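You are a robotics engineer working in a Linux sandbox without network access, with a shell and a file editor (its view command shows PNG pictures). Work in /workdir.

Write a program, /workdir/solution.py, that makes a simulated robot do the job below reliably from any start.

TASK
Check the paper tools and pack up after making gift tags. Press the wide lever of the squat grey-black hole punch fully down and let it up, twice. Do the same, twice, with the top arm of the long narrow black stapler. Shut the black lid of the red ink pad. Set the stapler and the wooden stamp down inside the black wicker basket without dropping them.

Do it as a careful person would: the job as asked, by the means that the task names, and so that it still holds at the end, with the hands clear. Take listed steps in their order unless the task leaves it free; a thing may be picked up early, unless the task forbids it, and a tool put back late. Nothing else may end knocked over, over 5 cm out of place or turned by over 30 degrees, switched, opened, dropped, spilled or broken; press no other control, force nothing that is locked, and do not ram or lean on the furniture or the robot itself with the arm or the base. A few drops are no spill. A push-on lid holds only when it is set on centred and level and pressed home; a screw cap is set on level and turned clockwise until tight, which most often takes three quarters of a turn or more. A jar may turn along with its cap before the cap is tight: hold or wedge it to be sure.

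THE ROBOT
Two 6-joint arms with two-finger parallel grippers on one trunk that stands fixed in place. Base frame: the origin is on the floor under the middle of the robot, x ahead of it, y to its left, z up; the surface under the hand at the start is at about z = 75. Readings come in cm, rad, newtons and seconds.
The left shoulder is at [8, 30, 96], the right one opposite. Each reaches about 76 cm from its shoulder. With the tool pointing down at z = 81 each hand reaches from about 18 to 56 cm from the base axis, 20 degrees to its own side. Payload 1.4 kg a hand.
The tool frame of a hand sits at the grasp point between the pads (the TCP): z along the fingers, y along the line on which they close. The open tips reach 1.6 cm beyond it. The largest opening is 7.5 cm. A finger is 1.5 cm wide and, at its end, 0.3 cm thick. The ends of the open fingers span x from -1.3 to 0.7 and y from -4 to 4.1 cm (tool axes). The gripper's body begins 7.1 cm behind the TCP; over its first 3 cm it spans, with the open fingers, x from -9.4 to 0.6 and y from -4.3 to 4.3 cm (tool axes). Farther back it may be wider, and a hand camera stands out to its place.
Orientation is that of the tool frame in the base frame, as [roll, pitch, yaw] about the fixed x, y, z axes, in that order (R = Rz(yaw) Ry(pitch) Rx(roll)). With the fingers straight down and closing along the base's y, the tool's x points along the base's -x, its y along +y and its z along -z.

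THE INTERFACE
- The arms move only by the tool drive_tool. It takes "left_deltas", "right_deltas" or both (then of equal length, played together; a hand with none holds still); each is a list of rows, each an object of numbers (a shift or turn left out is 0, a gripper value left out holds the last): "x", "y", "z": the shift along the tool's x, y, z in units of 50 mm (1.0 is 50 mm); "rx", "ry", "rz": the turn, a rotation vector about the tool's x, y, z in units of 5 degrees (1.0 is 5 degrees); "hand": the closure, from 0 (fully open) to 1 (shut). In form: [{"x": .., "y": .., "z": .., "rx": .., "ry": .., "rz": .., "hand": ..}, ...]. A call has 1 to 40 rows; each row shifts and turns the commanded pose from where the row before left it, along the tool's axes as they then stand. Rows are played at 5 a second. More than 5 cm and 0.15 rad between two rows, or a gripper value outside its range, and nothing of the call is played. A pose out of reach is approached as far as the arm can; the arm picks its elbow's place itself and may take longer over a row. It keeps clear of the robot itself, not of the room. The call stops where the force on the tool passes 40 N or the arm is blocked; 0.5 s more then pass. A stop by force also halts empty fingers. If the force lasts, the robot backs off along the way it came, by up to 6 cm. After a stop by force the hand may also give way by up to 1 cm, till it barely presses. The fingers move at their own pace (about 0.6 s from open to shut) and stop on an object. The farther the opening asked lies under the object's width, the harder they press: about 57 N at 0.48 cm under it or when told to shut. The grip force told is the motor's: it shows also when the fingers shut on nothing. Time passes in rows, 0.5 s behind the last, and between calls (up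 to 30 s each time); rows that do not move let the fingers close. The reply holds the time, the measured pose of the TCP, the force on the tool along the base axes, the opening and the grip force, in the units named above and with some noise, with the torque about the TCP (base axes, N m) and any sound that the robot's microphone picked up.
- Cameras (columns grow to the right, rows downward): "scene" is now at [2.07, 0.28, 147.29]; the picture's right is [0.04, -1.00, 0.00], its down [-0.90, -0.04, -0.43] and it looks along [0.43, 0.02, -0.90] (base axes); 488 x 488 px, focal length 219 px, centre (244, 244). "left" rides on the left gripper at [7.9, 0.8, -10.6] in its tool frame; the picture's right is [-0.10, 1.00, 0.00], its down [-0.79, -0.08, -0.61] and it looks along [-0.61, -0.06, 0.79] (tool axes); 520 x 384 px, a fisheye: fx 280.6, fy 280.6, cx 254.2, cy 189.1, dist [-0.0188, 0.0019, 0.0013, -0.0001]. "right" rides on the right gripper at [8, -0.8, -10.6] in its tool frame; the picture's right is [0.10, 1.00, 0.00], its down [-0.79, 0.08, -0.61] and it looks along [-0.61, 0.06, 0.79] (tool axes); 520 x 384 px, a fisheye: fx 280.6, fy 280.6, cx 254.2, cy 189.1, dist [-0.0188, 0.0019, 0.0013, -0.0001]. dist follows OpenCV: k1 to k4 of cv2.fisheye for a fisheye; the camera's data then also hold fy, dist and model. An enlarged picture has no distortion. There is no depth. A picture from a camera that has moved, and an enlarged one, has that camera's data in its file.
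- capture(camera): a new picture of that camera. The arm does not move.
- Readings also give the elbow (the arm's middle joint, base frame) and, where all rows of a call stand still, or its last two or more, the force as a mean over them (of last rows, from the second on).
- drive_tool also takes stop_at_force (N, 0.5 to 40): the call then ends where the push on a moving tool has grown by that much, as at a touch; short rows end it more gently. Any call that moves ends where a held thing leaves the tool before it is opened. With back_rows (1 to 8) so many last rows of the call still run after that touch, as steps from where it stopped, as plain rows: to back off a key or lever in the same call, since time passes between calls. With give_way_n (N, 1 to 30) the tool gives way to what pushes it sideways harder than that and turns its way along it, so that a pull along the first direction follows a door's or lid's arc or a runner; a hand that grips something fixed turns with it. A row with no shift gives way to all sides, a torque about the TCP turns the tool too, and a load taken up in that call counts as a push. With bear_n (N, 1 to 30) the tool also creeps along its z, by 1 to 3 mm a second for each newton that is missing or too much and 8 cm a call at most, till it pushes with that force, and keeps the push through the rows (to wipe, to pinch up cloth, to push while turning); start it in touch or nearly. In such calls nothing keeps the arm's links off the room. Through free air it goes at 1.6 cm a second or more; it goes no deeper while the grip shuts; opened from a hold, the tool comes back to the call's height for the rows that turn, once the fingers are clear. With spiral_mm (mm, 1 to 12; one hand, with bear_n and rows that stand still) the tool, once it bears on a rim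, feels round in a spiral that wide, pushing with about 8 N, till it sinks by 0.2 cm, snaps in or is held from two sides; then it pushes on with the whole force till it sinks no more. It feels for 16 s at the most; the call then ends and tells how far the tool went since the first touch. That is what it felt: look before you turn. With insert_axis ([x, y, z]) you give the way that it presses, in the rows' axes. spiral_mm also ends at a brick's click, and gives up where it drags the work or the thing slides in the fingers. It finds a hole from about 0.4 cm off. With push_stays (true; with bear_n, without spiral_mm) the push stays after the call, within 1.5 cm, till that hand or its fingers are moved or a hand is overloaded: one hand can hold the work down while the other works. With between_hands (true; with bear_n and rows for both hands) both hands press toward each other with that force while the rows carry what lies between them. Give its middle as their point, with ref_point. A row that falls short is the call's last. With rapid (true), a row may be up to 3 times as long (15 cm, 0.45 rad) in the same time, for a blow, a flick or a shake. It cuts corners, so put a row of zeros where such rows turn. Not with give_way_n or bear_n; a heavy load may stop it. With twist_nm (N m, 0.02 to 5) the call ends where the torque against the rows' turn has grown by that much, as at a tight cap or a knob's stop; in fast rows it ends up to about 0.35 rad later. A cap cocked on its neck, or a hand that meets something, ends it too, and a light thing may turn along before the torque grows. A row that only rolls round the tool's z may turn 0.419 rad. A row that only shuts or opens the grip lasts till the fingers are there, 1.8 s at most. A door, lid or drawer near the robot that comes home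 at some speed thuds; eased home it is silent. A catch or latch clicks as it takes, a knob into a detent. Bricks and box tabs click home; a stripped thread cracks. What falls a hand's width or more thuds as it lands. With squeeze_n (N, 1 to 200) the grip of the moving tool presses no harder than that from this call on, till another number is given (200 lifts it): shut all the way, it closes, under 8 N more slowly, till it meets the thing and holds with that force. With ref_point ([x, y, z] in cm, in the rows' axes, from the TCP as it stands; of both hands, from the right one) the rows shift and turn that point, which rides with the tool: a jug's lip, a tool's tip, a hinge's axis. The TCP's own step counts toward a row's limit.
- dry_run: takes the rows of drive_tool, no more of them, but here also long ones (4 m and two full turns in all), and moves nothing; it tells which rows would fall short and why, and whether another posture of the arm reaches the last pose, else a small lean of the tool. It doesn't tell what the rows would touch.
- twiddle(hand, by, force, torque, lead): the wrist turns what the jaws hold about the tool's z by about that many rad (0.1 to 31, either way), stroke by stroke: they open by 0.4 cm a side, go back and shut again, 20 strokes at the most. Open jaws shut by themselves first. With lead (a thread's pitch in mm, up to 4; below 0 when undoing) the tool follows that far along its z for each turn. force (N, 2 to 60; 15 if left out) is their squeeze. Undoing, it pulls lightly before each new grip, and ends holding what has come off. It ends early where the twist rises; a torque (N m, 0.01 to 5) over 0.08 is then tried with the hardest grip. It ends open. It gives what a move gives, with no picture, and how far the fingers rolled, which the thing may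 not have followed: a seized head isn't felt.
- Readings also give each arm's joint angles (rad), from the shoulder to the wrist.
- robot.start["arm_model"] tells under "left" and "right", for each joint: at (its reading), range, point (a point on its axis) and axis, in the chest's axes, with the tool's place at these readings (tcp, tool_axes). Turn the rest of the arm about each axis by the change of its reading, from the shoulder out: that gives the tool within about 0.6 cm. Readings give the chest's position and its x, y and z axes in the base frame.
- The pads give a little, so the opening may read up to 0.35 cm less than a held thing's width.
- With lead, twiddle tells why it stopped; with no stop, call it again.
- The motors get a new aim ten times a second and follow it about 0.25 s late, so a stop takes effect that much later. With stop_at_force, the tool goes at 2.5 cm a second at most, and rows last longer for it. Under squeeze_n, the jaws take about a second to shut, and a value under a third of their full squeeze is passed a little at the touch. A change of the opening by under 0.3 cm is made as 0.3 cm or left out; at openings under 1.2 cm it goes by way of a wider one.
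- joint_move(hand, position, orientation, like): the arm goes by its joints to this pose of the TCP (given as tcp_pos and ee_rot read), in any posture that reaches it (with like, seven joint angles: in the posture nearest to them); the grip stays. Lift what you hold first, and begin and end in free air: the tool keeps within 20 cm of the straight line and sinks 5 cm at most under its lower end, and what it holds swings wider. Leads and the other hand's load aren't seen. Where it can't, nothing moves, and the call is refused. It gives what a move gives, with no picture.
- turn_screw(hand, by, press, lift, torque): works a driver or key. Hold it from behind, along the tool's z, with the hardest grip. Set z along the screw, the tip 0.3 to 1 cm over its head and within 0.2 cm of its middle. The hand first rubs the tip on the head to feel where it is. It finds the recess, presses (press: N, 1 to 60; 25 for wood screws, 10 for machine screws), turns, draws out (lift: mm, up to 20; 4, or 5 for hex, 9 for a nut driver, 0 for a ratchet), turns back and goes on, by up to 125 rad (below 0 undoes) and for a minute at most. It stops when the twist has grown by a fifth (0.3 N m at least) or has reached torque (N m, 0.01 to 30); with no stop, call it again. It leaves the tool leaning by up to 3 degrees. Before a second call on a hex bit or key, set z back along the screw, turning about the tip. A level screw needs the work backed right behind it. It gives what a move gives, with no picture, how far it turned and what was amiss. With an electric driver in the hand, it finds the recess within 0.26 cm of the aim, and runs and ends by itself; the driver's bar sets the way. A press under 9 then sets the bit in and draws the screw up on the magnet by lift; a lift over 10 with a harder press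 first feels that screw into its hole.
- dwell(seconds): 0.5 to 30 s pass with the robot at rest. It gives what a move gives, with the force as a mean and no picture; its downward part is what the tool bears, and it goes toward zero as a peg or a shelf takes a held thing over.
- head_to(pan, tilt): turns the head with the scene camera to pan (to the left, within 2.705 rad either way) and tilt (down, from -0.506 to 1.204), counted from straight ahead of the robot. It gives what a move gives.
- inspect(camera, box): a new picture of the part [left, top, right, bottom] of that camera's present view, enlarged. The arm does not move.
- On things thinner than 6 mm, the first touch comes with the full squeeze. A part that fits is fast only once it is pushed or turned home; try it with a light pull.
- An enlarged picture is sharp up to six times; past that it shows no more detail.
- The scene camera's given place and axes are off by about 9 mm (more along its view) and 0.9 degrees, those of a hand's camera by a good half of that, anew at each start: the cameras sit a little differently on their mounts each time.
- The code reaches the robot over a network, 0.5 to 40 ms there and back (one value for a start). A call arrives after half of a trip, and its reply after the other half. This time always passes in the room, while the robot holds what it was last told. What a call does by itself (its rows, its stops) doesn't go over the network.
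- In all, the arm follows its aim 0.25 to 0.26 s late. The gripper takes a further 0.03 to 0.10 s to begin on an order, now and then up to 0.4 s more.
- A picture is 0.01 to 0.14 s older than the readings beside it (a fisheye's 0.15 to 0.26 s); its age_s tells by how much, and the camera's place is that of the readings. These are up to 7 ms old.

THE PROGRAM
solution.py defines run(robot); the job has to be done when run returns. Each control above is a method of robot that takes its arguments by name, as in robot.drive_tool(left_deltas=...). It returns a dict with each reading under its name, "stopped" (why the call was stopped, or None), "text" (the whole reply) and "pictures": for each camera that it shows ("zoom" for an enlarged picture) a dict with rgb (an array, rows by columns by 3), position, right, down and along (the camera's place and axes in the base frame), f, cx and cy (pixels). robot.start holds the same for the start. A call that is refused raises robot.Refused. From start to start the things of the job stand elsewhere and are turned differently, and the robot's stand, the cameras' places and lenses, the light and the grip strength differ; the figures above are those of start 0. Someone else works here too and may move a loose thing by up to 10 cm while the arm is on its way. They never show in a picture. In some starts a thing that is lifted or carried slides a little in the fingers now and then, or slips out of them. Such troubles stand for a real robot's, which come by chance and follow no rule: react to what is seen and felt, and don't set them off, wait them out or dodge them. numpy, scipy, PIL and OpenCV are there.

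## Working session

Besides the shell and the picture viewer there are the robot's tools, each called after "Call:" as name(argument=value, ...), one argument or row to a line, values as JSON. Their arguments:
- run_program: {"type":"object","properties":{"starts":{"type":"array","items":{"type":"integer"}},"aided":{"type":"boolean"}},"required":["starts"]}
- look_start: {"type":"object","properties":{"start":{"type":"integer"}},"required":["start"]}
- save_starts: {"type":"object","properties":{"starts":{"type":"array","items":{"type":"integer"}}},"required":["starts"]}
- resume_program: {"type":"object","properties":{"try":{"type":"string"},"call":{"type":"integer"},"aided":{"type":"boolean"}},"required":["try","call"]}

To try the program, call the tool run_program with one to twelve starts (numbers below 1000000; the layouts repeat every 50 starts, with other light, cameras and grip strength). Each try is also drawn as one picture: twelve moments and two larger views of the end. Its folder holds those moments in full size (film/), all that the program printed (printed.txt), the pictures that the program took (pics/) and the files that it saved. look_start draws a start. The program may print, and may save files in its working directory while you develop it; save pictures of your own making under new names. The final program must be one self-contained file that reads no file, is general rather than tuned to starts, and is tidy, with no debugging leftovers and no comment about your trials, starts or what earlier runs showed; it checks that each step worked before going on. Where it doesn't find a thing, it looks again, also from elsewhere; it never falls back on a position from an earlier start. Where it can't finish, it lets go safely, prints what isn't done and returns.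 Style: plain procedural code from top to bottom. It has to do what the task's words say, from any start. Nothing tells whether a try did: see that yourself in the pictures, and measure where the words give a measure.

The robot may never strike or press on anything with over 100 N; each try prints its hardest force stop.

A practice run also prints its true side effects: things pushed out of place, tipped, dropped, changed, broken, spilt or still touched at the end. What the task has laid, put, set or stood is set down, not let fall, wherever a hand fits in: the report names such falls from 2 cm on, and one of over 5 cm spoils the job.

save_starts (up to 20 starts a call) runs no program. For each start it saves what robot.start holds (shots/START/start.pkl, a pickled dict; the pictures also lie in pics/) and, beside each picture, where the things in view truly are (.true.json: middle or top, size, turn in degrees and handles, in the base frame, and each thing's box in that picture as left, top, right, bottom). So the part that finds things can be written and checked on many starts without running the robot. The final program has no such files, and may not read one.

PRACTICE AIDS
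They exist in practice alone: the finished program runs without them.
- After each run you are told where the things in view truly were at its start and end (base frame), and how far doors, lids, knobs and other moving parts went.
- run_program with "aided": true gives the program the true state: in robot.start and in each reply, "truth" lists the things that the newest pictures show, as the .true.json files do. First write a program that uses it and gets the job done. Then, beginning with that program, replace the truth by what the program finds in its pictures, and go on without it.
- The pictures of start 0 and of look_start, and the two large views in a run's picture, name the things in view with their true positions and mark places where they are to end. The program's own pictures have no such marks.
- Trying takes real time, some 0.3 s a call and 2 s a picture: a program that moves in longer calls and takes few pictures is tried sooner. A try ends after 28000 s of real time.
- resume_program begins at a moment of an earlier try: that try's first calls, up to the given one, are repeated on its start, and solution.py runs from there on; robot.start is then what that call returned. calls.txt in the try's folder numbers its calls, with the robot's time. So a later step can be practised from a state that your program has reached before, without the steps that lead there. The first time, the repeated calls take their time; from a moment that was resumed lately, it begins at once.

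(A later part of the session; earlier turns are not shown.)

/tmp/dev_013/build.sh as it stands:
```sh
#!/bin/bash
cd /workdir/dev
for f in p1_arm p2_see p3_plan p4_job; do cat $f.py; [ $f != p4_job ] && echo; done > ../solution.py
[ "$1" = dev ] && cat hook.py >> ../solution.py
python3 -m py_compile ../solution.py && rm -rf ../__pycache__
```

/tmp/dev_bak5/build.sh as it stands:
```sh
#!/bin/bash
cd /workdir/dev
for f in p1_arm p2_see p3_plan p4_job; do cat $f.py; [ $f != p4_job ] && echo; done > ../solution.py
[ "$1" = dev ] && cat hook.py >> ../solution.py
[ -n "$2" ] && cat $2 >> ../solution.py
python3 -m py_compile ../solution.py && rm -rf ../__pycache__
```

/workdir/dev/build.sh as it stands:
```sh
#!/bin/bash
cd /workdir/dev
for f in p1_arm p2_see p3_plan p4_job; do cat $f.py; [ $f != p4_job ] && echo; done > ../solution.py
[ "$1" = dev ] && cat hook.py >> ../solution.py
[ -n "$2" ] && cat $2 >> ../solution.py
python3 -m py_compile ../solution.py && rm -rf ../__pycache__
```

Call:
run_program(
  starts=[439,440,441,442,443,444,445,446,447,448,449,450],
)

```text
start 439: the program ran to its end; ended at 428 s after 197 calls; force stops 0; side effects: none; picture: runs/048_start439/film.png
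truly, at the start (base frame, cm): hole punch lever middle [48.0, -15.0, 80.8], turned to -0.0 degrees (shut 0.0, open 16.0); stapler arm middle [49.0, -4.2, 79.1], turned to -0.0 degrees (shut 0.0, open 9.0); ink pad lid middle [66.9, -19.0, 79.4], turned to 100.0 degrees (shut 0.0, open 180.0); stapler middle [49.1, -4.2, 76.6], turned 173.0 degrees; boo basket middle [50.4, 27.7, 84.6], turned -80.0 degrees; boo stamp middle [66.9, -6.8, 78.6], turned 104.0 degrees; hole punch middle [47.0, -15.0, 76.9], turned 90.0 degrees; ink pad middle [62.0, -19.0, 75.7], turned -90.0 degrees; pouch of peanut butter cups middle [75.5, -37.5, 84.7], turned -112.0 degrees; wooden gift tag middle [50.0, 65.0, 75.2], turned -90.0 degrees; tumbler lid middle [73.5, -56.5, 92.0], turned -80.0 degrees; halloween tumbler middle [73.5, -56.5, 83.6], turned -80.0 degrees
truly, at the end (base frame, cm): hole punch lever middle [48.0, -15.0, 80.8], turned to -0.0 degrees (shut 0.0, open 16.0); stapler arm middle [47.3, 29.6, 79.7], turned to -0.0 degrees (shut 0.0, open 9.0); ink pad lid middle [61.9, -19.0, 76.7], turned to -0.0 degrees (shut 0.0, open 180.0); stapler middle [47.3, 29.7, 77.2], turned -82.0 degrees; boo basket middle [50.4, 27.7, 84.6], turned -80.0 degrees; boo stamp middle [54.8, 20.8, 79.2], turned 44.0 degrees; wooden gift tag middle [50.0, 65.0, 75.2], turned -90.0 degrees; hole punch middle [47.0, -15.0, 76.9], turned 90.0 degrees
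truly, parts that move: hole punch lever turns from 0 (shut) to 16 (open) degrees: -0 at the start, -0 to 16 on the way, -0 at the end; stapler arm turns from 0 (shut) to 9 (open) degrees: -0 at the start, -0 to 9 on the way, -0 at the end; ink pad lid turns from 0 (shut) to 180 (open) degrees: 100 at the start, -0 to 100 on the way, -0 at the end; bath bomb box flap turns from 0 (shut) to 150 (open) degrees: 0 at the start, 0 to 0 on the way, 0 at the end
All done.

start 440: the program ran to its end; ended at 343 s after 179 calls; force stops 0; side effects: none; picture: runs/048_start440/film.png
truly, at the start (base frame, cm): hole punch lever middle [38.0, -15.0, 80.8], turned to -0.0 degrees (shut 0.0, open 16.0); stapler arm middle [42.4, -0.7, 79.1], turned to -0.0 degrees (shut 0.0, open 9.0); ink pad lid middle [56.9, -19.0, 79.4], turned to 100.0 degrees (shut 0.0, open 180.0); stapler middle [42.3, -0.6, 76.6], turned -29.0 degrees; boo basket middle [50.0, 25.0, 84.6], turned 0.0 degrees; boo stamp middle [56.3, 5.4, 78.6], turned 15.0 degrees; hole punch middle [37.0, -15.0, 76.9], turned 90.0 degrees; ink pad middle [52.0, -19.0, 75.7], turned -90.0 degrees; pouch of peanut butter cups middle [65.5, -37.5, 84.7], turned -112.0 degrees; tumbler lid middle [63.5, -56.5, 92.0], turned -80.0 degrees; halloween tumbler middle [63.5, -56.5, 83.6], turned -80.0 degrees; wooden gift tag middle [40.0, 65.0, 75.2], turned -90.0 degrees; straw middle [55.8, -65.0, 75.4], turned -87.0 degrees; wooden gift tag middle [60.0, 65.0, 75.2], turned -90.0 degrees; pouch of crispy chocolates middle [80.0, -46.5, 84.5], turned -102.0 degrees
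truly, at the end (base frame, cm): hole punch lever middle [38.0, -15.0, 80.8], turned to -0.0 degrees (shut 0.0, open 16.0); stapler arm middle [54.1, 25.8, 79.7], turned to -0.0 degrees (shut 0.0, open 9.0); ink pad lid middle [51.9, -19.0, 76.7], turned to -0.0 degrees (shut 0.0, open 180.0); stapler middle [53.9, 25.8, 77.2], turned 1.0 degrees; boo basket middle [50.2, 25.0, 84.6], turned 0.0 degrees; boo stamp middle [39.5, 22.1, 79.2], turned -152.0 degrees; wooden gift tag middle [40.0, 65.0, 75.2], turned -90.0 degrees; tumbler lid middle [63.5, -56.5, 92.0], turned -80.0 degrees; halloween tumbler middle [63.5, -56.5, 83.6], turned -80.0 degrees; straw middle [55.8, -65.0, 75.4], turned -87.0 degrees; pouch of peanut butter cups middle [65.5, -37.5, 84.7], turned -112.0 degrees; hole punch middle [37.0, -15.0, 76.9], turned 90.0 degrees; wooden gift tag middle [60.0, 65.0, 75.2], turned -90.0 degrees
truly, parts that move: hole punch lever turns from 0 (shut) to 16 (open) degrees: -0 at the start, -0 to 16 on the way, -0 at the end; stapler arm turns from 0 (shut) to 9 (open) degrees: -0 at the start, -0 to 9 on the way, -0 at the end; ink pad lid turns from 0 (shut) to 180 (open) degrees: 100 at the start, -0 to 100 on the way, -0 at the end; bath bomb box flap turns from 0 (shut) to 150 (open) degrees: 0 at the start, 0 to 0 on the way, 0 at the end
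All done.

start 441: the program ran to its end; ended at 330 s after 171 calls; force stops 0; side effects: none; picture: runs/048_start441/film.png
truly, at the start (base frame, cm): hole punch lever middle [43.0, -10.0, 80.8], turned to -0.0 degrees (shut 0.0, open 16.0); stapler arm middle [45.0, 7.8, 79.1], turned to -0.0 degrees (shut 0.0, open 9.0); ink pad lid middle [61.9, -14.0, 79.4], turned to 100.0 degrees (shut 0.0, open 180.0); stapler middle [44.9, 7.8, 76.6], turned -2.0 degrees; boo basket middle [55.0, 30.0, 84.6], turned 0.0 degrees; boo stamp middle [62.1, -1.4, 78.6], turned -116.0 degrees; hole punch middle [42.0, -10.0, 76.9], turned 90.0 degrees; ink pad middle [57.0, -14.0, 75.7], turned -90.0 degrees; pouch of peanut butter cups middle [70.5, -32.5, 84.7], turned -112.0 degrees; tumbler lid middle [68.5, -51.5, 92.0], turned -80.0 degrees; halloween tumbler middle [68.5, -51.5, 83.6], turned -80.0 degrees; straw middle [60.8, -60.0, 75.4], turned -87.0 degrees; wooden gift tag middle [45.0, 70.0, 75.2], turned -90.0 degrees
truly, at the end (base frame, cm): hole punch lever middle [43.0, -10.0, 80.8], turned to -0.0 degrees (shut 0.0, open 16.0); stapler arm middle [59.3, 30.2, 79.7], turned to -0.0 degrees (shut 0.0, open 9.0); ink pad lid middle [56.7, -14.1, 76.7], turned to -0.0 degrees (shut 0.0, open 180.0); stapler middle [59.2, 30.2, 77.2], turned -2.0 degrees; boo basket middle [55.3, 30.0, 84.6], turned 0.0 degrees; boo stamp middle [65.3, 36.4, 79.2], turned -18.0 degrees; wooden gift tag middle [45.0, 70.0, 75.2], turned -90.0 degrees; tumbler lid middle [68.5, -51.5, 92.0], turned -80.0 degrees; straw middle [60.8, -60.0, 75.4], turned -87.0 degrees; halloween tumbler middle [68.5, -51.5, 83.6], turned -80.0 degrees
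truly, parts that move: hole punch lever turns from 0 (shut) to 16 (open) degrees: -0 at the start, -0 to 16 on the way, -0 at the end; stapler arm turns from 0 (shut) to 9 (open) degrees: -0 at the start, -0 to 9 on the way, -0 at the end; ink pad lid turns from 0 (shut) to 180 (open) degrees: 100 at the start, -0 to 100 on the way, -0 at the end; bath bomb box flap turns from 0 (shut) to 150 (open) degrees: 0 at the start, 0 to 0 on the way, 0 at the end
All done.

start 442: the program ran to its end; ended at 323 s after 174 calls; force stops 0; side effects: none; picture: runs/048_start442/film.png
truly, at the start (base frame, cm): hole punch lever middle [43.0, -10.0, 80.8], turned to -0.0 degrees (shut 0.0, open 16.0); stapler arm middle [43.7, 3.5, 79.1], turned to -0.0 degrees (shut 0.0, open 9.0); ink pad lid middle [61.9, -14.0, 79.4], turned to 100.0 degrees (shut 0.0, open 180.0); stapler middle [43.8, 3.6, 76.6], turned -139.0 degrees; boo basket middle [48.7, 39.7, 84.6], turned -179.0 degrees; boo stamp middle [60.2, 9.2, 78.6], turned 170.0 degrees; hole punch middle [42.0, -10.0, 76.9], turned 90.0 degrees; ink pad middle [57.0, -14.0, 75.7], turned -90.0 degrees; pouch of peanut butter cups middle [70.5, -32.5, 84.7], turned -112.0 degrees; wooden gift tag middle [45.0, 70.0, 75.2], turned -90.0 degrees; tumbler lid middle [68.5, -51.5, 92.0], turned -80.0 degrees; halloween tumbler middle [68.5, -51.5, 83.6], turned -80.0 degrees; straw middle [60.8, -60.0, 75.4], turned -87.0 degrees; wooden gift tag middle [65.0, 70.0, 75.2], turned -90.0 degrees
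truly, at the end (base frame, cm): hole punch lever middle [43.0, -10.0, 80.8], turned to -0.0 degrees (shut 0.0, open 16.0); stapler arm middle [52.6, 36.1, 79.7], turned to -0.0 degrees (shut 0.0, open 9.0); ink pad lid middle [56.8, -14.0, 76.7], turned to -0.0 degrees (shut 0.0, open 180.0); stapler middle [52.8, 36.1, 77.2], turned 176.0 degrees; boo basket middle [48.8, 39.7, 84.6], turned -179.0 degrees; boo stamp middle [57.6, 41.9, 79.2], turned 152.0 degrees; wooden gift tag middle [45.0, 70.0, 75.2], turned -90.0 degrees; tumbler lid middle [68.5, -51.5, 92.0], turned -80.0 degrees; straw middle [60.8, -60.0, 75.4], turned -87.0 degrees; halloween tumbler middle [68.5, -51.5, 83.6], turned -80.0 degrees
truly, parts that move: hole punch lever turns from 0 (shut) to 16 (open) degrees: -0 at the start, -0 to 16 on the way, -0 at the end; stapler arm turns from 0 (shut) to 9 (open) degrees: -0 at the start, -0 to 9 on the way, -0 at the end; ink pad lid turns from 0 (shut) to 180 (open) degrees: 100 at the start, -0 to 100 on the way, -0 at the end; bath bomb box flap turns from 0 (shut) to 150 (open) degrees: 0 at the start, 0 to 0 on the way, 0 at the end
All done.

start 443: the program ran to its end; ended at 497 s after 235 calls; force stops 0; side effects: none; picture: runs/048_start443/film.png
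truly, at the start (base frame, cm): hole punch lever middle [48.0, -15.0, 80.8], turned to -0.0 degrees (shut 0.0, open 16.0); stapler arm middle [55.5, 4.1, 79.1], turned to -0.0 degrees (shut 0.0, open 9.0); ink pad lid middle [66.9, -19.0, 79.4], turned to 100.0 degrees (shut 0.0, open 180.0); stapler middle [55.6, 4.2, 76.6], turned -150.0 degrees; boo basket middle [57.7, 29.8, 84.6], turned -89.0 degrees; boo stamp middle [66.1, -8.2, 78.6], turned 81.0 degrees; hole punch middle [47.0, -15.0, 76.9], turned 90.0 degrees; ink pad middle [62.0, -19.0, 75.7], turned -90.0 degrees; pouch of peanut butter cups middle [75.5, -37.5, 84.7], turned -112.0 degrees; wooden gift tag middle [50.0, 65.0, 75.2], turned -90.0 degrees; tumbler lid middle [73.5, -56.5, 92.0], turned -80.0 degrees; halloween tumbler middle [73.5, -56.5, 83.6], turned -80.0 degrees
truly, at the end (base frame, cm): hole punch lever middle [48.0, -15.0, 80.8], turned to -0.0 degrees (shut 0.0, open 16.0); stapler arm middle [55.2, 32.8, 79.7], turned to -0.0 degrees (shut 0.0, open 9.0); ink pad lid middle [61.9, -19.0, 76.7], turned to -0.0 degrees (shut 0.0, open 180.0); stapler middle [55.2, 33.0, 77.2], turned -76.0 degrees; boo basket middle [57.7, 29.8, 84.6], turned -89.0 degrees; boo stamp middle [58.8, 21.2, 79.2], turned 8.0 degrees; wooden gift tag middle [50.0, 65.0, 75.2], turned -90.0 degrees
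truly, parts that move: hole punch lever turns from 0 (shut) to 16 (open) degrees: -0 at the start, -0 to 16 on the way, -0 at the end; stapler arm turns from 0 (shut) to 9 (open) degrees: -0 at the start, -0 to 9 on the way, -0 at the end; ink pad lid turns from 0 (shut) to 180 (open) degrees: 100 at the start, -0 to 100 on the way, -0 at the end; bath bomb box flap turns from 0 (shut) to 150 (open) degrees: 0 at the start, 0 to 0 on the way, 0 at the end
All done.

start 444: the program ran to its end; ended at 340 s after 177 calls; force stops 0; side effects: none; picture: runs/048_start444/film.png
truly, at the start (base frame, cm): hole punch lever middle [43.0, -15.0, 80.8], turned to -0.0 degrees (shut 0.0, open 16.0); stapler arm middle [44.7, 5.0, 79.1], turned to -0.0 degrees (shut 0.0, open 9.0); ink pad lid middle [61.9, -19.0, 79.4], turned to 100.0 degrees (shut 0.0, open 180.0); stapler middle [44.6, 5.0, 76.6], turned -17.0 degrees; boo basket middle [52.9, 38.6, 84.6], turned -144.0 degrees; boo stamp middle [57.7, -0.8, 78.6], turned -14.0 degrees; hole punch middle [42.0, -15.0, 76.9], turned 90.0 degrees; ink pad middle [57.0, -19.0, 75.7], turned -90.0 degrees; pouch of peanut butter cups middle [70.5, -37.5, 84.7], turned -112.0 degrees; wooden gift tag middle [45.0, 65.0, 75.2], turned -90.0 degrees; tumbler lid middle [68.5, -56.5, 92.0], turned -80.0 degrees; halloween tumbler middle [68.5, -56.5, 83.6], turned -80.0 degrees; wooden gift tag middle [65.0, 65.0, 75.2], turned -90.0 degrees; black bath bomb box middle [79.8, 0.2, 80.4], turned -79.0 degrees; straw middle [60.8, -65.0, 75.4], turned -87.0 degrees
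truly, at the end (base frame, cm): hole punch lever middle [43.0, -15.0, 80.8], turned to -0.0 degrees (shut 0.0, open 16.0); stapler arm middle [55.3, 40.7, 79.7], turned to -0.0 degrees (shut 0.0, open 9.0); ink pad lid middle [56.9, -19.0, 76.7], turned to -0.0 degrees (shut 0.0, open 180.0); stapler middle [55.2, 40.7, 77.2], turned 42.0 degrees; boo basket middle [53.1, 38.6, 84.6], turned -144.0 degrees; boo stamp middle [47.9, 29.2, 79.2], turned -76.0 degrees; wooden gift tag middle [45.0, 65.0, 75.2], turned -90.0 degrees; tumbler lid middle [68.5, -56.5, 92.0], turned -80.0 degrees; hole punch middle [42.0, -15.0, 76.9], turned 90.0 degrees; halloween tumbler middle [68.5, -56.5, 83.6], turned -80.0 degrees; straw middle [60.8, -65.0, 75.4], turned -87.0 degrees
truly, parts that move: hole punch lever turns from 0 (shut) to 16 (open) degrees: -0 at the start, -0 to 16 on the way, -0 at the end; stapler arm turns from 0 (shut) to 9 (open) degrees: -0 at the start, -0 to 9 on the way, -0 at the end; ink pad lid turns from 0 (shut) to 180 (open) degrees: 100 at the start, -0 to 100 on the way, -0 at the end; bath bomb box flap turns from 0 (shut) to 150 (open) degrees: 0 at the start, 0 to 0 on the way, 0 at the end
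All done.

start 445: the program ran to its end; ended at 432 s after 204 calls; force stops 0; side effects: none; picture: runs/048_start445/film.png
truly, at the start (base frame, cm): hole punch lever middle [43.0, -20.0, 80.8], turned to -0.0 degrees (shut 0.0, open 16.0); stapler arm middle [41.2, -3.6, 79.1], turned to -0.0 degrees (shut 0.0, open 9.0); ink pad lid middle [61.9, -24.0, 79.4], turned to 100.0 degrees (shut 0.0, open 180.0); stapler middle [41.3, -3.5, 76.6], turned -154.0 degrees; boo basket middle [55.0, 20.0, 84.6], turned 0.0 degrees; boo stamp middle [61.4, -2.0, 78.6], turned 176.0 degrees; hole punch middle [42.0, -20.0, 76.9], turned 90.0 degrees; ink pad middle [57.0, -24.0, 75.7], turned -90.0 degrees; wooden gift tag middle [45.0, 60.0, 75.2], turned -90.0 degrees; pouch of peanut butter cups middle [70.5, -42.5, 84.7], turned -112.0 degrees; wooden gift tag middle [65.0, 60.0, 75.2], turned -90.0 degrees; tumbler lid middle [68.5, -61.5, 92.0], turned -80.0 degrees; halloween tumbler middle [68.5, -61.5, 83.6], turned -80.0 degrees
truly, at the end (base frame, cm): hole punch lever middle [43.0, -20.0, 80.8], turned to -0.0 degrees (shut 0.0, open 16.0); stapler arm middle [58.8, 21.8, 79.7], turned to -0.0 degrees (shut 0.0, open 9.0); ink pad lid middle [56.9, -24.0, 76.7], turned to -0.0 degrees (shut 0.0, open 180.0); stapler middle [59.0, 21.8, 77.2], turned 176.0 degrees; boo basket middle [55.5, 19.9, 84.6], turned 0.0 degrees; boo stamp middle [47.0, 15.4, 79.2], turned -108.0 degrees; wooden gift tag middle [45.0, 60.0, 75.2], turned -90.0 degrees; hole punch middle [42.0, -20.0, 76.9], turned 90.0 degrees; tumbler lid middle [68.5, -61.5, 92.0], turned -80.0 degrees; halloween tumbler middle [68.5, -61.5, 83.6], turned -80.0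 degrees; ink pad middle [56.9, -24.0, 75.7], turned -90.0 degrees
truly, parts that move: hole punch lever turns from 0 (shut) to 16 (open) degrees: -0 at the start, -0 to 16 on the way, -0 at the end; stapler arm turns from 0 (shut) to 9 (open) degrees: -0 at the start, -0 to 9 on the way, -0 at the end; ink pad lid turns from 0 (shut) to 180 (open) degrees: 100 at the start, -0 to 100 on the way, -0 at the end; bath bomb box flap turns from 0 (shut) to 150 (open) degrees: 0 at the start, 0 to 0 on the way, 0 at the end
All done.

start 446: the program ran to its end; ended at 337 s after 171 calls; force stops 0; side effects: none; picture: runs/048_start446/film.png
truly, at the start (base frame, cm): hole punch lever middle [38.0, -15.0, 80.8], turned to -0.0 degrees (shut 0.0, open 16.0); stapler arm middle [38.0, 2.2, 79.1], turned to -0.0 degrees (shut 0.0, open 9.0); ink pad lid middle [56.9, -19.0, 79.4], turned to 100.0 degrees (shut 0.0, open 180.0); stapler middle [38.1, 2.2, 76.6], turned 166.0 degrees; boo basket middle [48.4, 27.9, 84.6], turned 95.0 degrees; boo stamp middle [57.1, -6.1, 78.6], turned 47.0 degrees; hole punch middle [37.0, -15.0, 76.9], turned 90.0 degrees; ink pad middle [52.0, -19.0, 75.7], turned -90.0 degrees; pouch of peanut butter cups middle [65.5, -37.5, 84.7], turned -112.0 degrees; tumbler lid middle [63.5, -56.5, 92.0], turned -80.0 degrees; halloween tumbler middle [63.5, -56.5, 83.6], turned -80.0 degrees; wooden gift tag middle [40.0, 65.0, 75.2], turned -90.0 degrees; straw middle [55.8, -65.0, 75.4], turned -87.0 degrees; wooden gift tag middle [60.0, 65.0, 75.2], turned -90.0 degrees; pouch of crispy chocolates middle [80.0, -46.5, 84.5], turned -102.0 degrees
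truly, at the end (base frame, cm): hole punch lever middle [38.0, -15.0, 80.8], turned to -0.0 degrees (shut 0.0, open 16.0); stapler arm middle [48.6, 23.8, 79.7], turned to -0.0 degrees (shut 0.0, open 9.0); ink pad lid middle [52.0, -19.0, 76.7], turned to -0.0 degrees (shut 0.0, open 180.0); stapler middle [48.6, 23.7, 77.2], turned 92.0 degrees; boo basket middle [48.4, 27.9, 84.6], turned 95.0 degrees; boo stamp middle [53.1, 36.1, 79.2], turned 126.0 degrees; wooden gift tag middle [40.0, 65.0, 75.2], turned -90.0 degrees; tumbler lid middle [63.5, -56.5, 92.0], turned -80.0 degrees; halloween tumbler middle [63.5, -56.5, 83.6], turned -80.0 degrees; straw middle [55.8, -65.0, 75.4], turned -87.0 degrees; pouch of peanut butter cups middle [65.5, -37.5, 84.7], turned -112.0 degrees; hole punch middle [37.0, -15.0, 76.9], turned 90.0 degrees; wooden gift tag middle [60.0, 65.0, 75.2], turned -90.0 degrees
truly, parts that move: hole punch lever turns from 0 (shut) to 16 (open) degrees: -0 at the start, -0 to 16 on the way, -0 at the end; stapler arm turns from 0 (shut) to 9 (open) degrees: -0 at the start, -0 to 9 on the way, -0 at the end; ink pad lid turns from 0 (shut) to 180 (open) degrees: 100 at the start, -0 to 100 on the way, -0 at the end; bath bomb box flap turns from 0 (shut) to 150 (open) degrees: 0 at the start, 0 to 0 on the way, 0 at the end
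All done.

start 447: the program ran to its end; ended at 434 s after 214 calls; force stops 0; side effects: none; picture: runs/048_start447/film.png
truly, at the start (base frame, cm): hole punch lever middle [43.0, -15.0, 80.8], turned to -0.0 degrees (shut 0.0, open 16.0); stapler arm middle [43.5, 2.4, 79.1], turned to -0.0 degrees (shut 0.0, open 9.0); ink pad lid middle [61.9, -19.0, 79.4], turned to 100.0 degrees (shut 0.0, open 180.0); stapler middle [43.4, 2.4, 76.6], turned 3.0 degrees; boo basket middle [49.8, 28.9, 84.6], turned 95.0 degrees; boo stamp middle [62.8, -3.9, 78.6], turned -26.0 degrees; hole punch middle [42.0, -15.0, 76.9], turned 90.0 degrees; ink pad middle [57.0, -19.0, 75.7], turned -90.0 degrees; pouch of peanut butter cups middle [70.5, -37.5, 84.7], turned -112.0 degrees; wooden gift tag middle [45.0, 65.0, 75.2], turned -90.0 degrees; tumbler lid middle [68.5, -56.5, 92.0], turned -80.0 degrees; halloween tumbler middle [68.5, -56.5, 83.6], turned -80.0 degrees; straw middle [60.8, -65.0, 75.4], turned -87.0 degrees
truly, at the end (base frame, cm): hole punch lever middle [43.0, -15.0, 80.8], turned to -0.0 degrees (shut 0.0, open 16.0); stapler arm middle [50.3, 23.4, 79.7], turned to -0.0 degrees (shut 0.0, open 9.0); ink pad lid middle [56.7, -19.1, 76.7], turned to -0.0 degrees (shut 0.0, open 180.0); stapler middle [50.3, 23.5, 77.2], turned -86.0 degrees; boo basket middle [50.0, 28.7, 84.6], turned 95.0 degrees; boo stamp middle [51.2, 35.5, 79.2], turned -10.0 degrees; wooden gift tag middle [45.0, 65.0, 75.2], turned -90.0 degrees; tumbler lid middle [68.5, -56.5, 92.0], turned -80.0 degrees; hole punch middle [42.0, -15.0, 76.9], turned 90.0 degrees; halloween tumbler middle [68.5, -56.5, 83.6], turned -80.0 degrees; straw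 middle [60.8, -65.0, 75.4], turned -87.0 degrees
truly, parts that move: hole punch lever turns from 0 (shut) to 16 (open) degrees: -0 at the start, -0 to 16 on the way, -0 at the end; stapler arm turns from 0 (shut) to 9 (open) degrees: -0 at the start, -0 to 9 on the way, -0 at the end; ink pad lid turns from 0 (shut) to 180 (open) degrees: 100 at the start, -0 to 100 on the way, -0 at the end; bath bomb box flap turns from 0 (shut) to 150 (open) degrees: 0 at the start, 0 to 0 on the way, 0 at the end
All done.

start 448: the program ran to its end; ended at 355 s after 186 calls; force stops 0; side effects: none; picture: runs/048_start448/film.png
truly, at the start (base frame, cm): hole punch lever middle [43.0, -20.0, 80.8], turned to -0.0 degrees (shut 0.0, open 16.0); stapler arm middle [40.3, -2.5, 79.1], turned to -0.0 degrees (shut 0.0, open 9.0); ink pad lid middle [61.9, -24.0, 79.4], turned to 100.0 degrees (shut 0.0, open 180.0); stapler middle [40.4, -2.6, 76.6], turned 140.0 degrees; boo basket middle [55.2, 33.2, 84.6], turned 35.0 degrees; boo stamp middle [60.4, 1.3, 78.6], turned 42.0 degrees; hole punch middle [42.0, -20.0, 76.9], turned 90.0 degrees; ink pad middle [57.0, -24.0, 75.7], turned -90.0 degrees; wooden gift tag middle [45.0, 60.0, 75.2], turned -90.0 degrees; pouch of peanut butter cups middle [70.5, -42.5, 84.7], turned -112.0 degrees; wooden gift tag middle [65.0, 60.0, 75.2], turned -90.0 degrees; tumbler lid middle [68.5, -61.5, 92.0], turned -80.0 degrees; halloween tumbler middle [68.5, -61.5, 83.6], turned -80.0 degrees
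truly, at the end (base frame, cm): hole punch lever middle [43.0, -20.0, 80.8], turned to -0.0 degrees (shut 0.0, open 16.0); stapler arm middle [57.9, 35.5, 79.7], turned to -0.0 degrees (shut 0.0, open 9.0); ink pad lid middle [56.8, -24.1, 76.7], turned to -0.0 degrees (shut 0.0, open 180.0); stapler middle [58.0, 35.6, 77.2], turned -145.0 degrees; boo basket middle [55.2, 33.2, 84.6], turned 35.0 degrees; boo stamp middle [51.7, 23.8, 79.2], turned -46.0 degrees; wooden gift tag middle [45.0, 60.0, 75.2], turned -90.0 degrees; hole punch middle [42.0, -20.0, 76.9], turned 90.0 degrees; tumbler lid middle [68.5, -61.5, 92.0], turned -80.0 degrees; ink pad middle [56.8, -24.1, 75.7], turned -90.0 degrees
truly, parts that move: hole punch lever turns from 0 (shut) to 16 (open) degrees: -0 at the start, -0 to 16 on the way, -0 at the end; stapler arm turns from 0 (shut) to 9 (open) degrees: -0 at the start, -0 to 9 on the way, -0 at the end; ink pad lid turns from 0 (shut) to 180 (open) degrees: 100 at the start, -0 to 100 on the way, -0 at the end; bath bomb box flap turns from 0 (shut) to 150 (open) degrees: 0 at the start, 0 to 0 on the way, 0 at the end
All done.

start 449: the simulator could not run this start; take another

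start 450: the program ran to its end; ended at 488 s after 232 calls; force stops 0; side effects: none; picture: runs/048_start450/film.png
truly, at the start (base frame, cm): hole punch lever middle [38.0, -20.0, 80.8], turned to -0.0 degrees (shut 0.0, open 16.0); stapler arm middle [48.2, -5.5, 79.1], turned to -0.0 degrees (shut 0.0, open 9.0); ink pad lid middle [56.9, -24.0, 79.4], turned to 100.0 degrees (shut 0.0, open 180.0); stapler middle [48.2, -5.6, 76.6], turned 90.0 degrees; boo basket middle [50.0, 20.0, 84.6], turned 0.0 degrees; boo stamp middle [56.4, -4.0, 78.6], turned -75.0 degrees; hole punch middle [37.0, -20.0, 76.9], turned 90.0 degrees; ink pad middle [52.0, -24.0, 75.7], turned -90.0 degrees; pouch of peanut butter cups middle [65.5, -42.5, 84.7], turned -112.0 degrees; wooden gift tag middle [40.0, 60.0, 75.2], turned -90.0 degrees; wooden gift tag middle [60.0, 60.0, 75.2], turned -90.0 degrees; tumbler lid middle [63.5, -61.5, 92.0], turned -80.0 degrees; halloween tumbler middle [63.5, -61.5, 83.6], turned -80.0 degrees; black bath bomb box middle [74.8, -4.8, 80.4], turned -79.0 degrees; straw middle [55.8, -70.0, 75.4], turned -87.0 degrees
truly, at the end (base frame, cm): hole punch lever middle [38.0, -20.0, 80.8], turned to -0.0 degrees (shut 0.0, open 16.0); stapler arm middle [54.7, 22.3, 79.7], turned to -0.0 degrees (shut 0.0, open 9.0); ink pad lid middle [51.7, -24.0, 76.7], turned to -0.0 degrees (shut 0.0, open 180.0); stapler middle [54.5, 22.3, 77.2], turned 1.0 degrees; boo basket middle [50.2, 20.0, 84.6], turned 0.0 degrees; boo stamp middle [42.4, 16.0, 79.2], turned -59.0 degrees; wooden gift tag middle [40.0, 60.0, 75.2], turned -90.0 degrees; tumbler lid middle [63.5, -61.5, 92.0], turned -80.0 degrees; hole punch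 middle [37.0, -20.0, 76.9], turned 90.0 degrees; halloween tumbler middle [63.5, -61.5, 83.6], turned -80.0 degrees; pouch of peanut butter cups middle [65.5, -42.5, 84.7], turned -112.0 degrees; ink pad middle [51.7, -24.0, 75.7], turned -91.0 degrees; wooden gift tag middle [60.0, 60.0, 75.2], turned -90.0 degrees; straw middle [55.8, -70.0, 75.4], turned -87.0 degrees
truly, parts that move: hole punch lever turns from 0 (shut) to 16 (open) degrees: -0 at the start, -0 to 16 on the way, -0 at the end; stapler arm turns from 0 (shut) to 9 (open) degrees: -0 at the start, -0 to 9 on the way, -0 at the end; ink pad lid turns from 0 (shut) to 180 (open) degrees: 100 at the start, -0 to 100 on the way, -0 at the end; bath bomb box flap turns from 0 (shut) to 150 (open) degrees: 0 at the start, 0 to 0 on the way, 0 at the end
All done.
```

```bash
cd /workdir; ls runs/048_start443 runs/048_start443/film; head -c 1500 runs/048_start443/calls.txt; echo; for d in runs/048_start*; do echo $d $(grep -c -i thud $d/calls.txt 2>/dev/null) $(grep -c -i click $d/calls.txt 2>/dev/null) $(grep -c -i -E "block|stopped" $d/calls.txt 2>/dev/null); done; cat dev/hook.py
```

```text
runs/048_start443:
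calls.txt
film
film.png
pics
printed.txt
solution.py

runs/048_start443/film:
00_0s.png
01_22s.png
02_41s.png
03_67s.png
04_102s.png
05_131s.png
06_162s.png
07_203s.png
08_257s.png
09_334s.png
10_405s.png
11_497s.png
1 2.8 s drive_tool
2 6.3 s drive_tool
3 7.2 s drive_tool
4 8.0 s drive_tool
5 8.0 s capture
6 10.9 s drive_tool
7 14.4 s drive_tool
8 15.4 s drive_tool
9 16.1 s drive_tool
10 16.1 s capture
11 17.4 s head_to
12 17.4 s capture
13 17.5 s inspect
14 18.1 s inspect
15 18.6 s inspect
16 20.5 s inspect
17 21.6 s inspect
18 22.0 s inspect
19 22.4 s inspect
20 23.3 s inspect
21 23.8 s inspect
22 24.2 s inspect
23 25.4 s inspect
24 25.8 s inspect
25 26.2 s inspect
26 27.8 s inspect
27 29.7 s drive_tool
28 35.5 s drive_tool
29 36.3 s drive_tool
30 36.3 s capture
31 38.3 s drive_tool
32 40.9 s drive_tool
33 42.0 s drive_tool
34 43.0 s drive_tool
35 43.7 s drive_tool
36 43.7 s capture
37 45.2 s drive_tool
38 48.4 s drive_tool
39 50.3 s drive_tool
40 51.9 s drive_tool
41 55.6 s drive_tool
42 57.9 s drive_tool
43 59.1 s drive_tool
44 60.2 s drive_tool
45 61.1 s drive_tool
46 61.9 s drive_tool
47 61.9 s capture
48 63.6 s drive_tool
49 66.8 s drive_tool
50 68.7 s drive_tool
51 70.2 s drive_tool
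52 74.0 s drive_tool
53 76.3 s drive_tool
54 83.2 s drive_tool
55 83.2 s inspect
56 87.5 s drive_tool
57 96.1 s drive_tool
58 98.7 s drive_tool
59 99.4 s drive_tool
60 99.4 s capture
61 102.5 s drive_tool
62 103.5 s drive_tool
63 104.2 s drive_tool
64 104.2 s capture
65 107.1 s drive_tool
66 110.4 s drive_tool
67 111.5 s drive_tool
68 112.2 s drive_tool
69 112.3 s capture
70 114.3 s drive_tool
71 115.3 s drive_tool
72 116.2 s drive_tool
73 117.2 s drive_tool
74 118.5 s drive_tool
75 120.5 s drive_tool
runs/048_start439 0 0 0
runs/048_start440 0 0 0
runs/048_start441 0 0 0
runs/048_start442 0 0 0
runs/048_start443 0 0 0
runs/048_start444 0 0 0
runs/048_start445 0 0 0
runs/048_start446 0 0 0
runs/048_start447 0 0 0
runs/048_start448 0 0 0
runs/048_start450 0 0 0

# ======== DEV HOOK
import pickle, time
TN={PUNCH:('hole punch',-90),STAPLER:('stapler',0),PAD:('ink pad',90),STAMP:('boo stamp',0),BASKET:('boo basket',0)}
D={'T':{},'log':[],'views':[],'job':None}
def say(*a):
    t=D['job']['reading'].get('t',0) if D['job'] else 0
    D['log'].append((f'{t:.0f} '+' '.join(str(x) for x in a)).replace('np.float64','').replace(', ',',').replace('.0,',',').replace('.0]',']').replace("'",''))
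def rr(v,n=1): return np.round(np.asarray(v,float),n).tolist()
def terr(th):
    if th is None: return 'None'
    t=D['T'].get(TN[th['name']][0])
    y=np.degrees(np.arctan2(th['rot'][1,0],th['rot'][0,0]))
    if not t: return f"{th['name'][-5:]}@{rr(th['pos'][:2])}{y:.0f}"
    y=(y-t['yaw']-TN[th['name']][1]+180)%360-180
    if th['name'] in(STAMP,BASKET): y=(y+90)%180-90
    return f"{th['name'][-5:]}{rr(th['pos'][:2]-t['centre'][:2])}{y:.0f}"+('' if is_upright(th) else 'LYING')
def now(k): return D['T'].get(k,{}).get('now')
class Spy:
    def __init__(s,r): s.r=r; s.start=r.start; s.Refused=r.Refused; s.n=0; s.note(r.start)
    def note(s,o):
        for t in o.get('truth') or []:
            old=D['T'].get(t['name'])
            if old and 'size' in t and 'tag' not in t['name'] and (np.linalg.norm(np.array(old['centre'])-t['centre'])>0.5 or abs(old.get('tilt',0)-t.get('tilt',0))>5) and not any(len(l) for l in D['job']['load'].values()) or old and t['name']=='boo basket' and np.linalg.norm(np.array(old['centre'])-t['centre'])>0.15:
                say('  MOVED',t['name'],old['centre'],old['yaw'],'->',t['centre'],t['yaw'],'tilt',t.get('tilt'),'call',s.n)
            D['T'][t['name']]=t
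    def __getattr__(s,k):
        def f(**a):
            o=getattr(s.r,k)(**a); s.n+=1; s.note(o); D['n']=s.n
            if o.get('stopped') and 'as much as was asked' not in o['stopped']: say('  STOP',s.n,str(o['stopped'])[:230])
            for l in o.get('text','').split('\n'):
                if 'out of reach' in l or 'slip' in l or 'slid' in l: say('  REACH',s.n,l[:200])
                if any(w in l.lower() for w in('sound','heard','click','thud')): say('  SND',s.n,l[7:40])
            return o
        return f
def wrap(name,after=None,before=None):
    f=globals()[name]
    def g(*a,**k):
        if before: before(*a,**k)
        r=f(*a,**k)
        if after: after(r,*a,**k)
        return r
    globals()[name]=g
def tilt(rot): return int(np.degrees(np.arccos(-rot[2,2])))
def keep(tag,view,things):
    im=view['rgb'][...,::-1].copy(); im[view['hidden']]=im[view['hidden']]*.7+40
    for th,col in things:
        if th is not None:
            for q in project(view,outline(th,view['position'],140)[0]): cv2.circle(im,tuple(np.clip(q,-999,999).astype(int).tolist()),1,col,-1)
    cv2.imwrite(f"v{D['n']:03d}_{tag}.jpg",im)
wrap('get_ready',before=lambda job:D.update(job=job),after=lambda r,job:say('mount',{h:(round(m[0],2),rr(m[1])) for h,m in job['mount'].items()}))
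wrap('locate',lambda r,job,names:(say('locate',D['n'],' '.join(terr(job['things'].get(n)) for n in names)),keep('head',r,[(t,(0,0,255)) for t in job['things'].values()])))
wrap('hand_view',lambda r,job,h:D.update(hv=r,hvp=pose_of(job,h)))
wrap('fit_from_hand',lambda r,*a:D.update(fit=max(r,D.get('fit',(-9,)),key=lambda f:f[0])))
def _s(r,job,h,th):
    sc,f=D.pop('fit'); f=r or f
    say('sight',D['n'],h,terr(f),'exp',terr(th)[5:],bool(r),'z',round(f['pos'][2]-f['rest']-TABLE,1),round(sc,2),'mount',round(job['mount'][h][0],2)); keep('hand',D['hv'],[(th,(255,0,0)),(f,(0,0,255))])
    pickle.dump(({k:D['hv'][k] for k in D['hv'] if k not in('cloth','wood','solid','dark','red','weave','grey','pale')},D['hvp'],th),open(f"s{D['n']:03d}.pkl",'wb'))
wrap('sight_from_hand',_s)
def _c(r,job,h,th):
    say('check',D['n'],r is not None,terr(th),r is not None and rr(r)); keep('chk',D['hv'],[(th,(255,0,0))])
    pickle.dump(({k:D['hv'][k] for k in D['hv'] if k not in('cloth','wood','solid','dark','red','weave','grey','pale')},D['hvp'],th,D['T'].get(TN[th['name']][0])),open(f"c{D['n']:03d}.pkl",'wb'))
wrap('last_look',_c)
wrap('approach',lambda r,job,n,p:say('plan',D['n'],n,r and (r['hand'],round(r['cost'],1),tilt(r['rot']),r.get('to_basket',''))))
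wrap('plan_route',lambda r,job,h,*a:say('  ROUTE',D['n'],h,round(r[0],1)) if r[0]>30 else None)
def _t(r,job,h):
    D.setdefault('pp',[]).append(f"{r-TABLE:.2f}/{job['reading'][h+'_ft_force'][2]:.0f}N/{max(now('hole punch lever') or 0,now('stapler arm') or 0)}")
wrap('tip_height',_t)
wrap('press_once',lambda r,job,n,p:say('press',r,round(p['bottom'][2]-TABLE,2),D.pop('pp',None),'up',now('hole punch lever'),now('stapler arm')))
wrap('sweep_lid',lambda r,job,p:say('lid',D['n'],r,now('ink pad lid'),D.pop('pp',None)))
wrap('inspected',lambda r,*a:say('  insp',terr(r[1]),round(r[0],2),int(np.degrees(r[1].get('lid',0))) or ''))
wrap('pick_up',lambda r,job,n,p:say('pick',D['n'],n,bool(r),'w',opening_of(job,p['hand']),D['T'].get(TN[n][0],{}).get('centre'),D['T'].get(TN[n][0],{}).get('tilt')))
wrap('follow',lambda r,job,h,*a,**k:D.setdefault('zz',[]).append(f"{pose_of(job,h)[0][2]-job['aim'][h][0][2]:.1f}/{pose_of(job,h)[0][2]-TABLE:.1f}/{job['reading'][h+'_ft_force'][2]:.0f}N/{(D['T'].get(TN[D['nm']][0],{}).get('foot_top_z') or [0])[0]-75:.1f}") if D.get('nm') else None)
def _d(r,job,th,g,tb):
    n=th['name']; t=D['T'].get(TN[n][0],{})
    say('down',D['n'],r,tb,'F',rr(job['reading'][g['hand']+'_ft_force'],0),'w',opening_of(job,g['hand']),terr(job['things'].get(n)),t.get('foot_top_z'),t.get('tilt'),now('stapler arm'))
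wrap('set_down',_d,lambda job,th,*a:D.update(held=th['name']))
wrap('lower',lambda r,job,h,p,R:(D.update(nm=None),say('   lower',r,rr(pose_of(job,h)[0]-p),D.pop('zz')[-8:])),lambda *a:D.update(nm=D['held']))
wrap('find_in_basket',lambda r,job,n:say('inbasket',D['n'],terr(r)))
wrap('search_from_above',lambda r,job,h,n:(say('above',D['n'],h,terr(job['things'].get(n)),round(D.pop('fit',[0])[0],2)),keep('above',D['hv'],[(job['things'].get(n),(0,0,255))])))
def _b(job,h,*a,**k): D['b0']=(D['T'].get('boo basket',{}).get('centre'),job['aim'][h],pose_of(job,h))
def _a(r,job,h,*a,**k):
    c0,aim0,p0=D['b0']; c1=D['T'].get('boo basket',{}).get('centre')
    if c0 and np.linalg.norm(np.array(c0)-c1)>0.12:
        say('  NUDGE',D['n'],h,rr(np.array(c1)-c0),rr(p0[0]),rr(pose_of(job,h)[0]),len(job['load'][h]))
        pickle.dump((h,aim0,p0,D['path'],pose_of(job,h),dict(job['things']),dict(D['T']),job['load'][h],opening_of(job,h)),open(f"n{D['n']:03d}.pkl",'wb'))
wrap('follow',_a,_b)
wrap('in_steps',lambda r,*a:D.update(path=r))
_run=run
def run(robot):
    t0=time.time()
    try: _run(Spy(robot))
    finally:
        say('end calls',D.get('n'),'wall',int(time.time()-t0)); open('log.txt','w').write('\n'.join(D['log'])+'\n')
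def _lag(r,job,h,*a):
    p,R=pose_of(job,h); say('   lag',h[0],'r',int(np.linalg.norm((p-SLEW_AXIS[h])[:2])),'z',int(p[2]-TABLE),'tilt',tilt(R),'L' if len(job['load'][h]) else '-',rr(lag_of(job,h)),int(np.degrees(np.linalg.norm(turn_between(R,job['aim'][h][1])))))
wrap('travel',_lag)
def _st(r,job,h,p,*a):
    m=p-pose_of(job,h)[0]
    if np.linalg.norm(m)>0.7 or D['n']-D['s0']>3: say('  SETTLE',D['n'],D['n']-D['s0'],rr(m),rr(lag_of(job,h)))
wrap('settle',_st,lambda *a:D.update(s0=D['n']))
```

View /workdir/runs/048_start443/film.png

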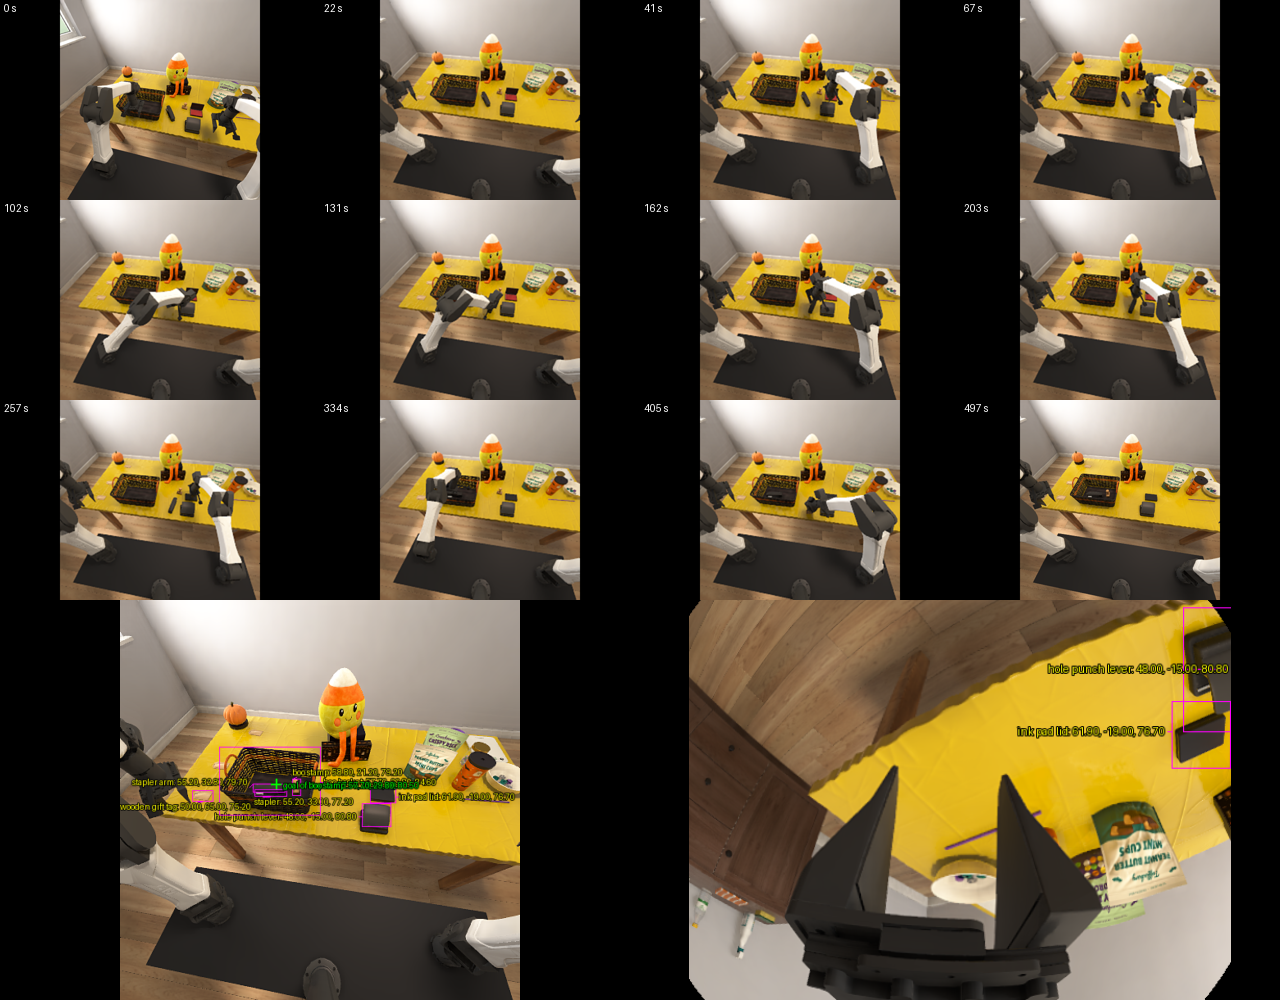

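View /workdir/runs/048_start450/film.png

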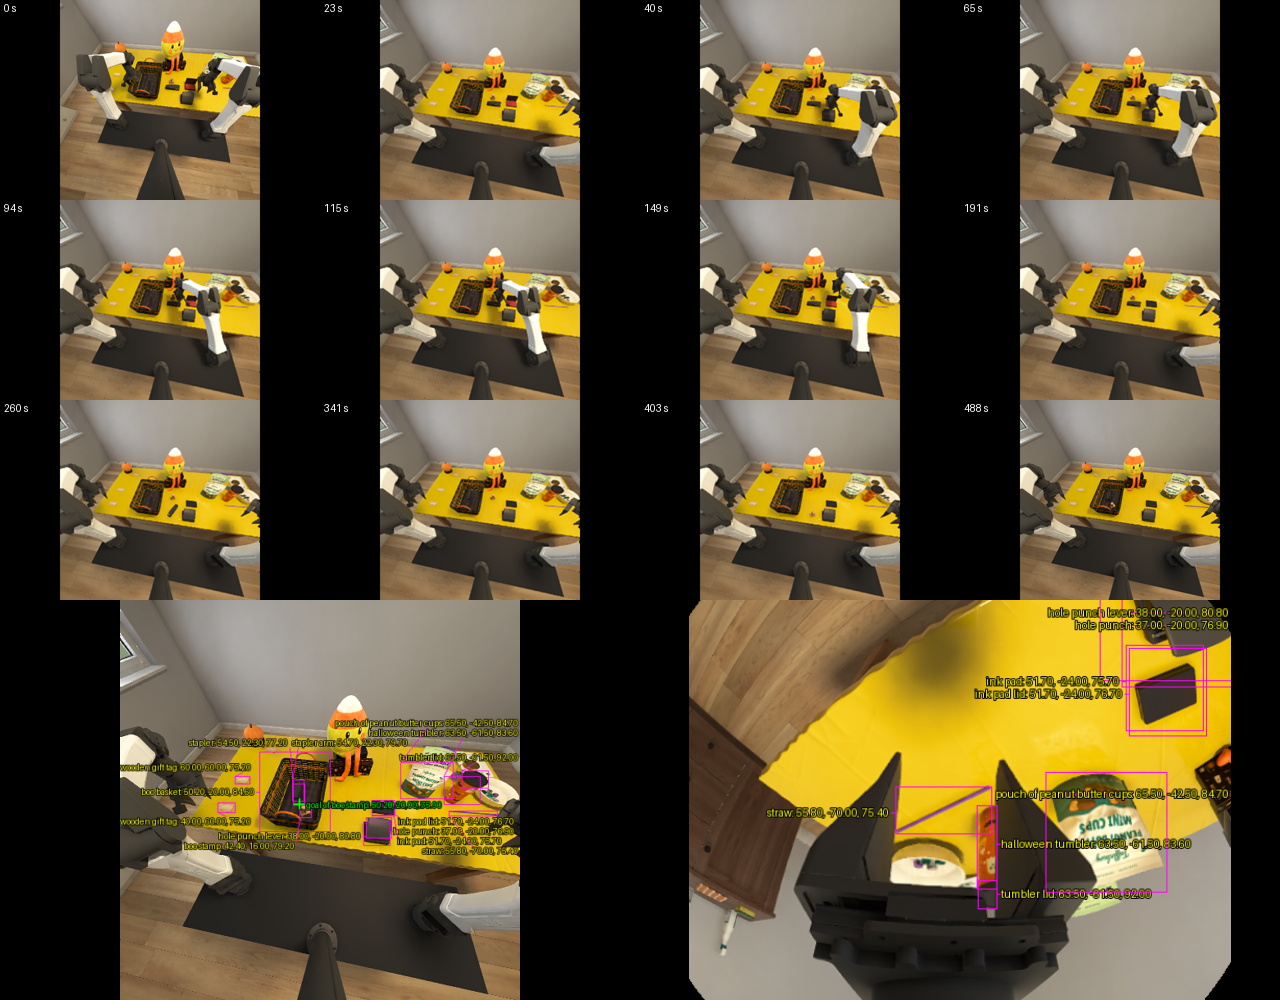

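```bash
cd /workdir; cat dev/dig.sh; dev/build.sh dev
```

```text
#!/bin/bash
# per-run digest: press count + anything unusual
for d in /workdir/runs/$1_start*; do echo "== ${d##*/0} presses $(grep -c 'press True' $d/log.txt)/$(grep -c ' press ' $d/log.txt) maxlever $(grep ' press ' $d/log.txt | sed -E 's/.*N\/([-0-9.]+)\] up.*/\1/' | tr '\n' ' ') minsight $(grep ' sight ' $d/log.txt | awk '{print $(NF-2)}' | sort -n | head -1) mingap $(grep 'lower' $d/log.txt | sed -E 's/.*\] \[//; s/,.*//; s/.*\///' | tr '\n' ' ')"
grep -E 'SETTLE|STOP|MOVED [^b]|MOVED boo stamp|ROUTE|REACH|(press|pick [0-9]+ [a-z]+|down [0-9]+|check [0-9]+|lid [0-9]+|lower) False|plan.*None|inbasket.*None|sight.*False|above|LYING' $d/log.txt | cut -c1-120; done
```

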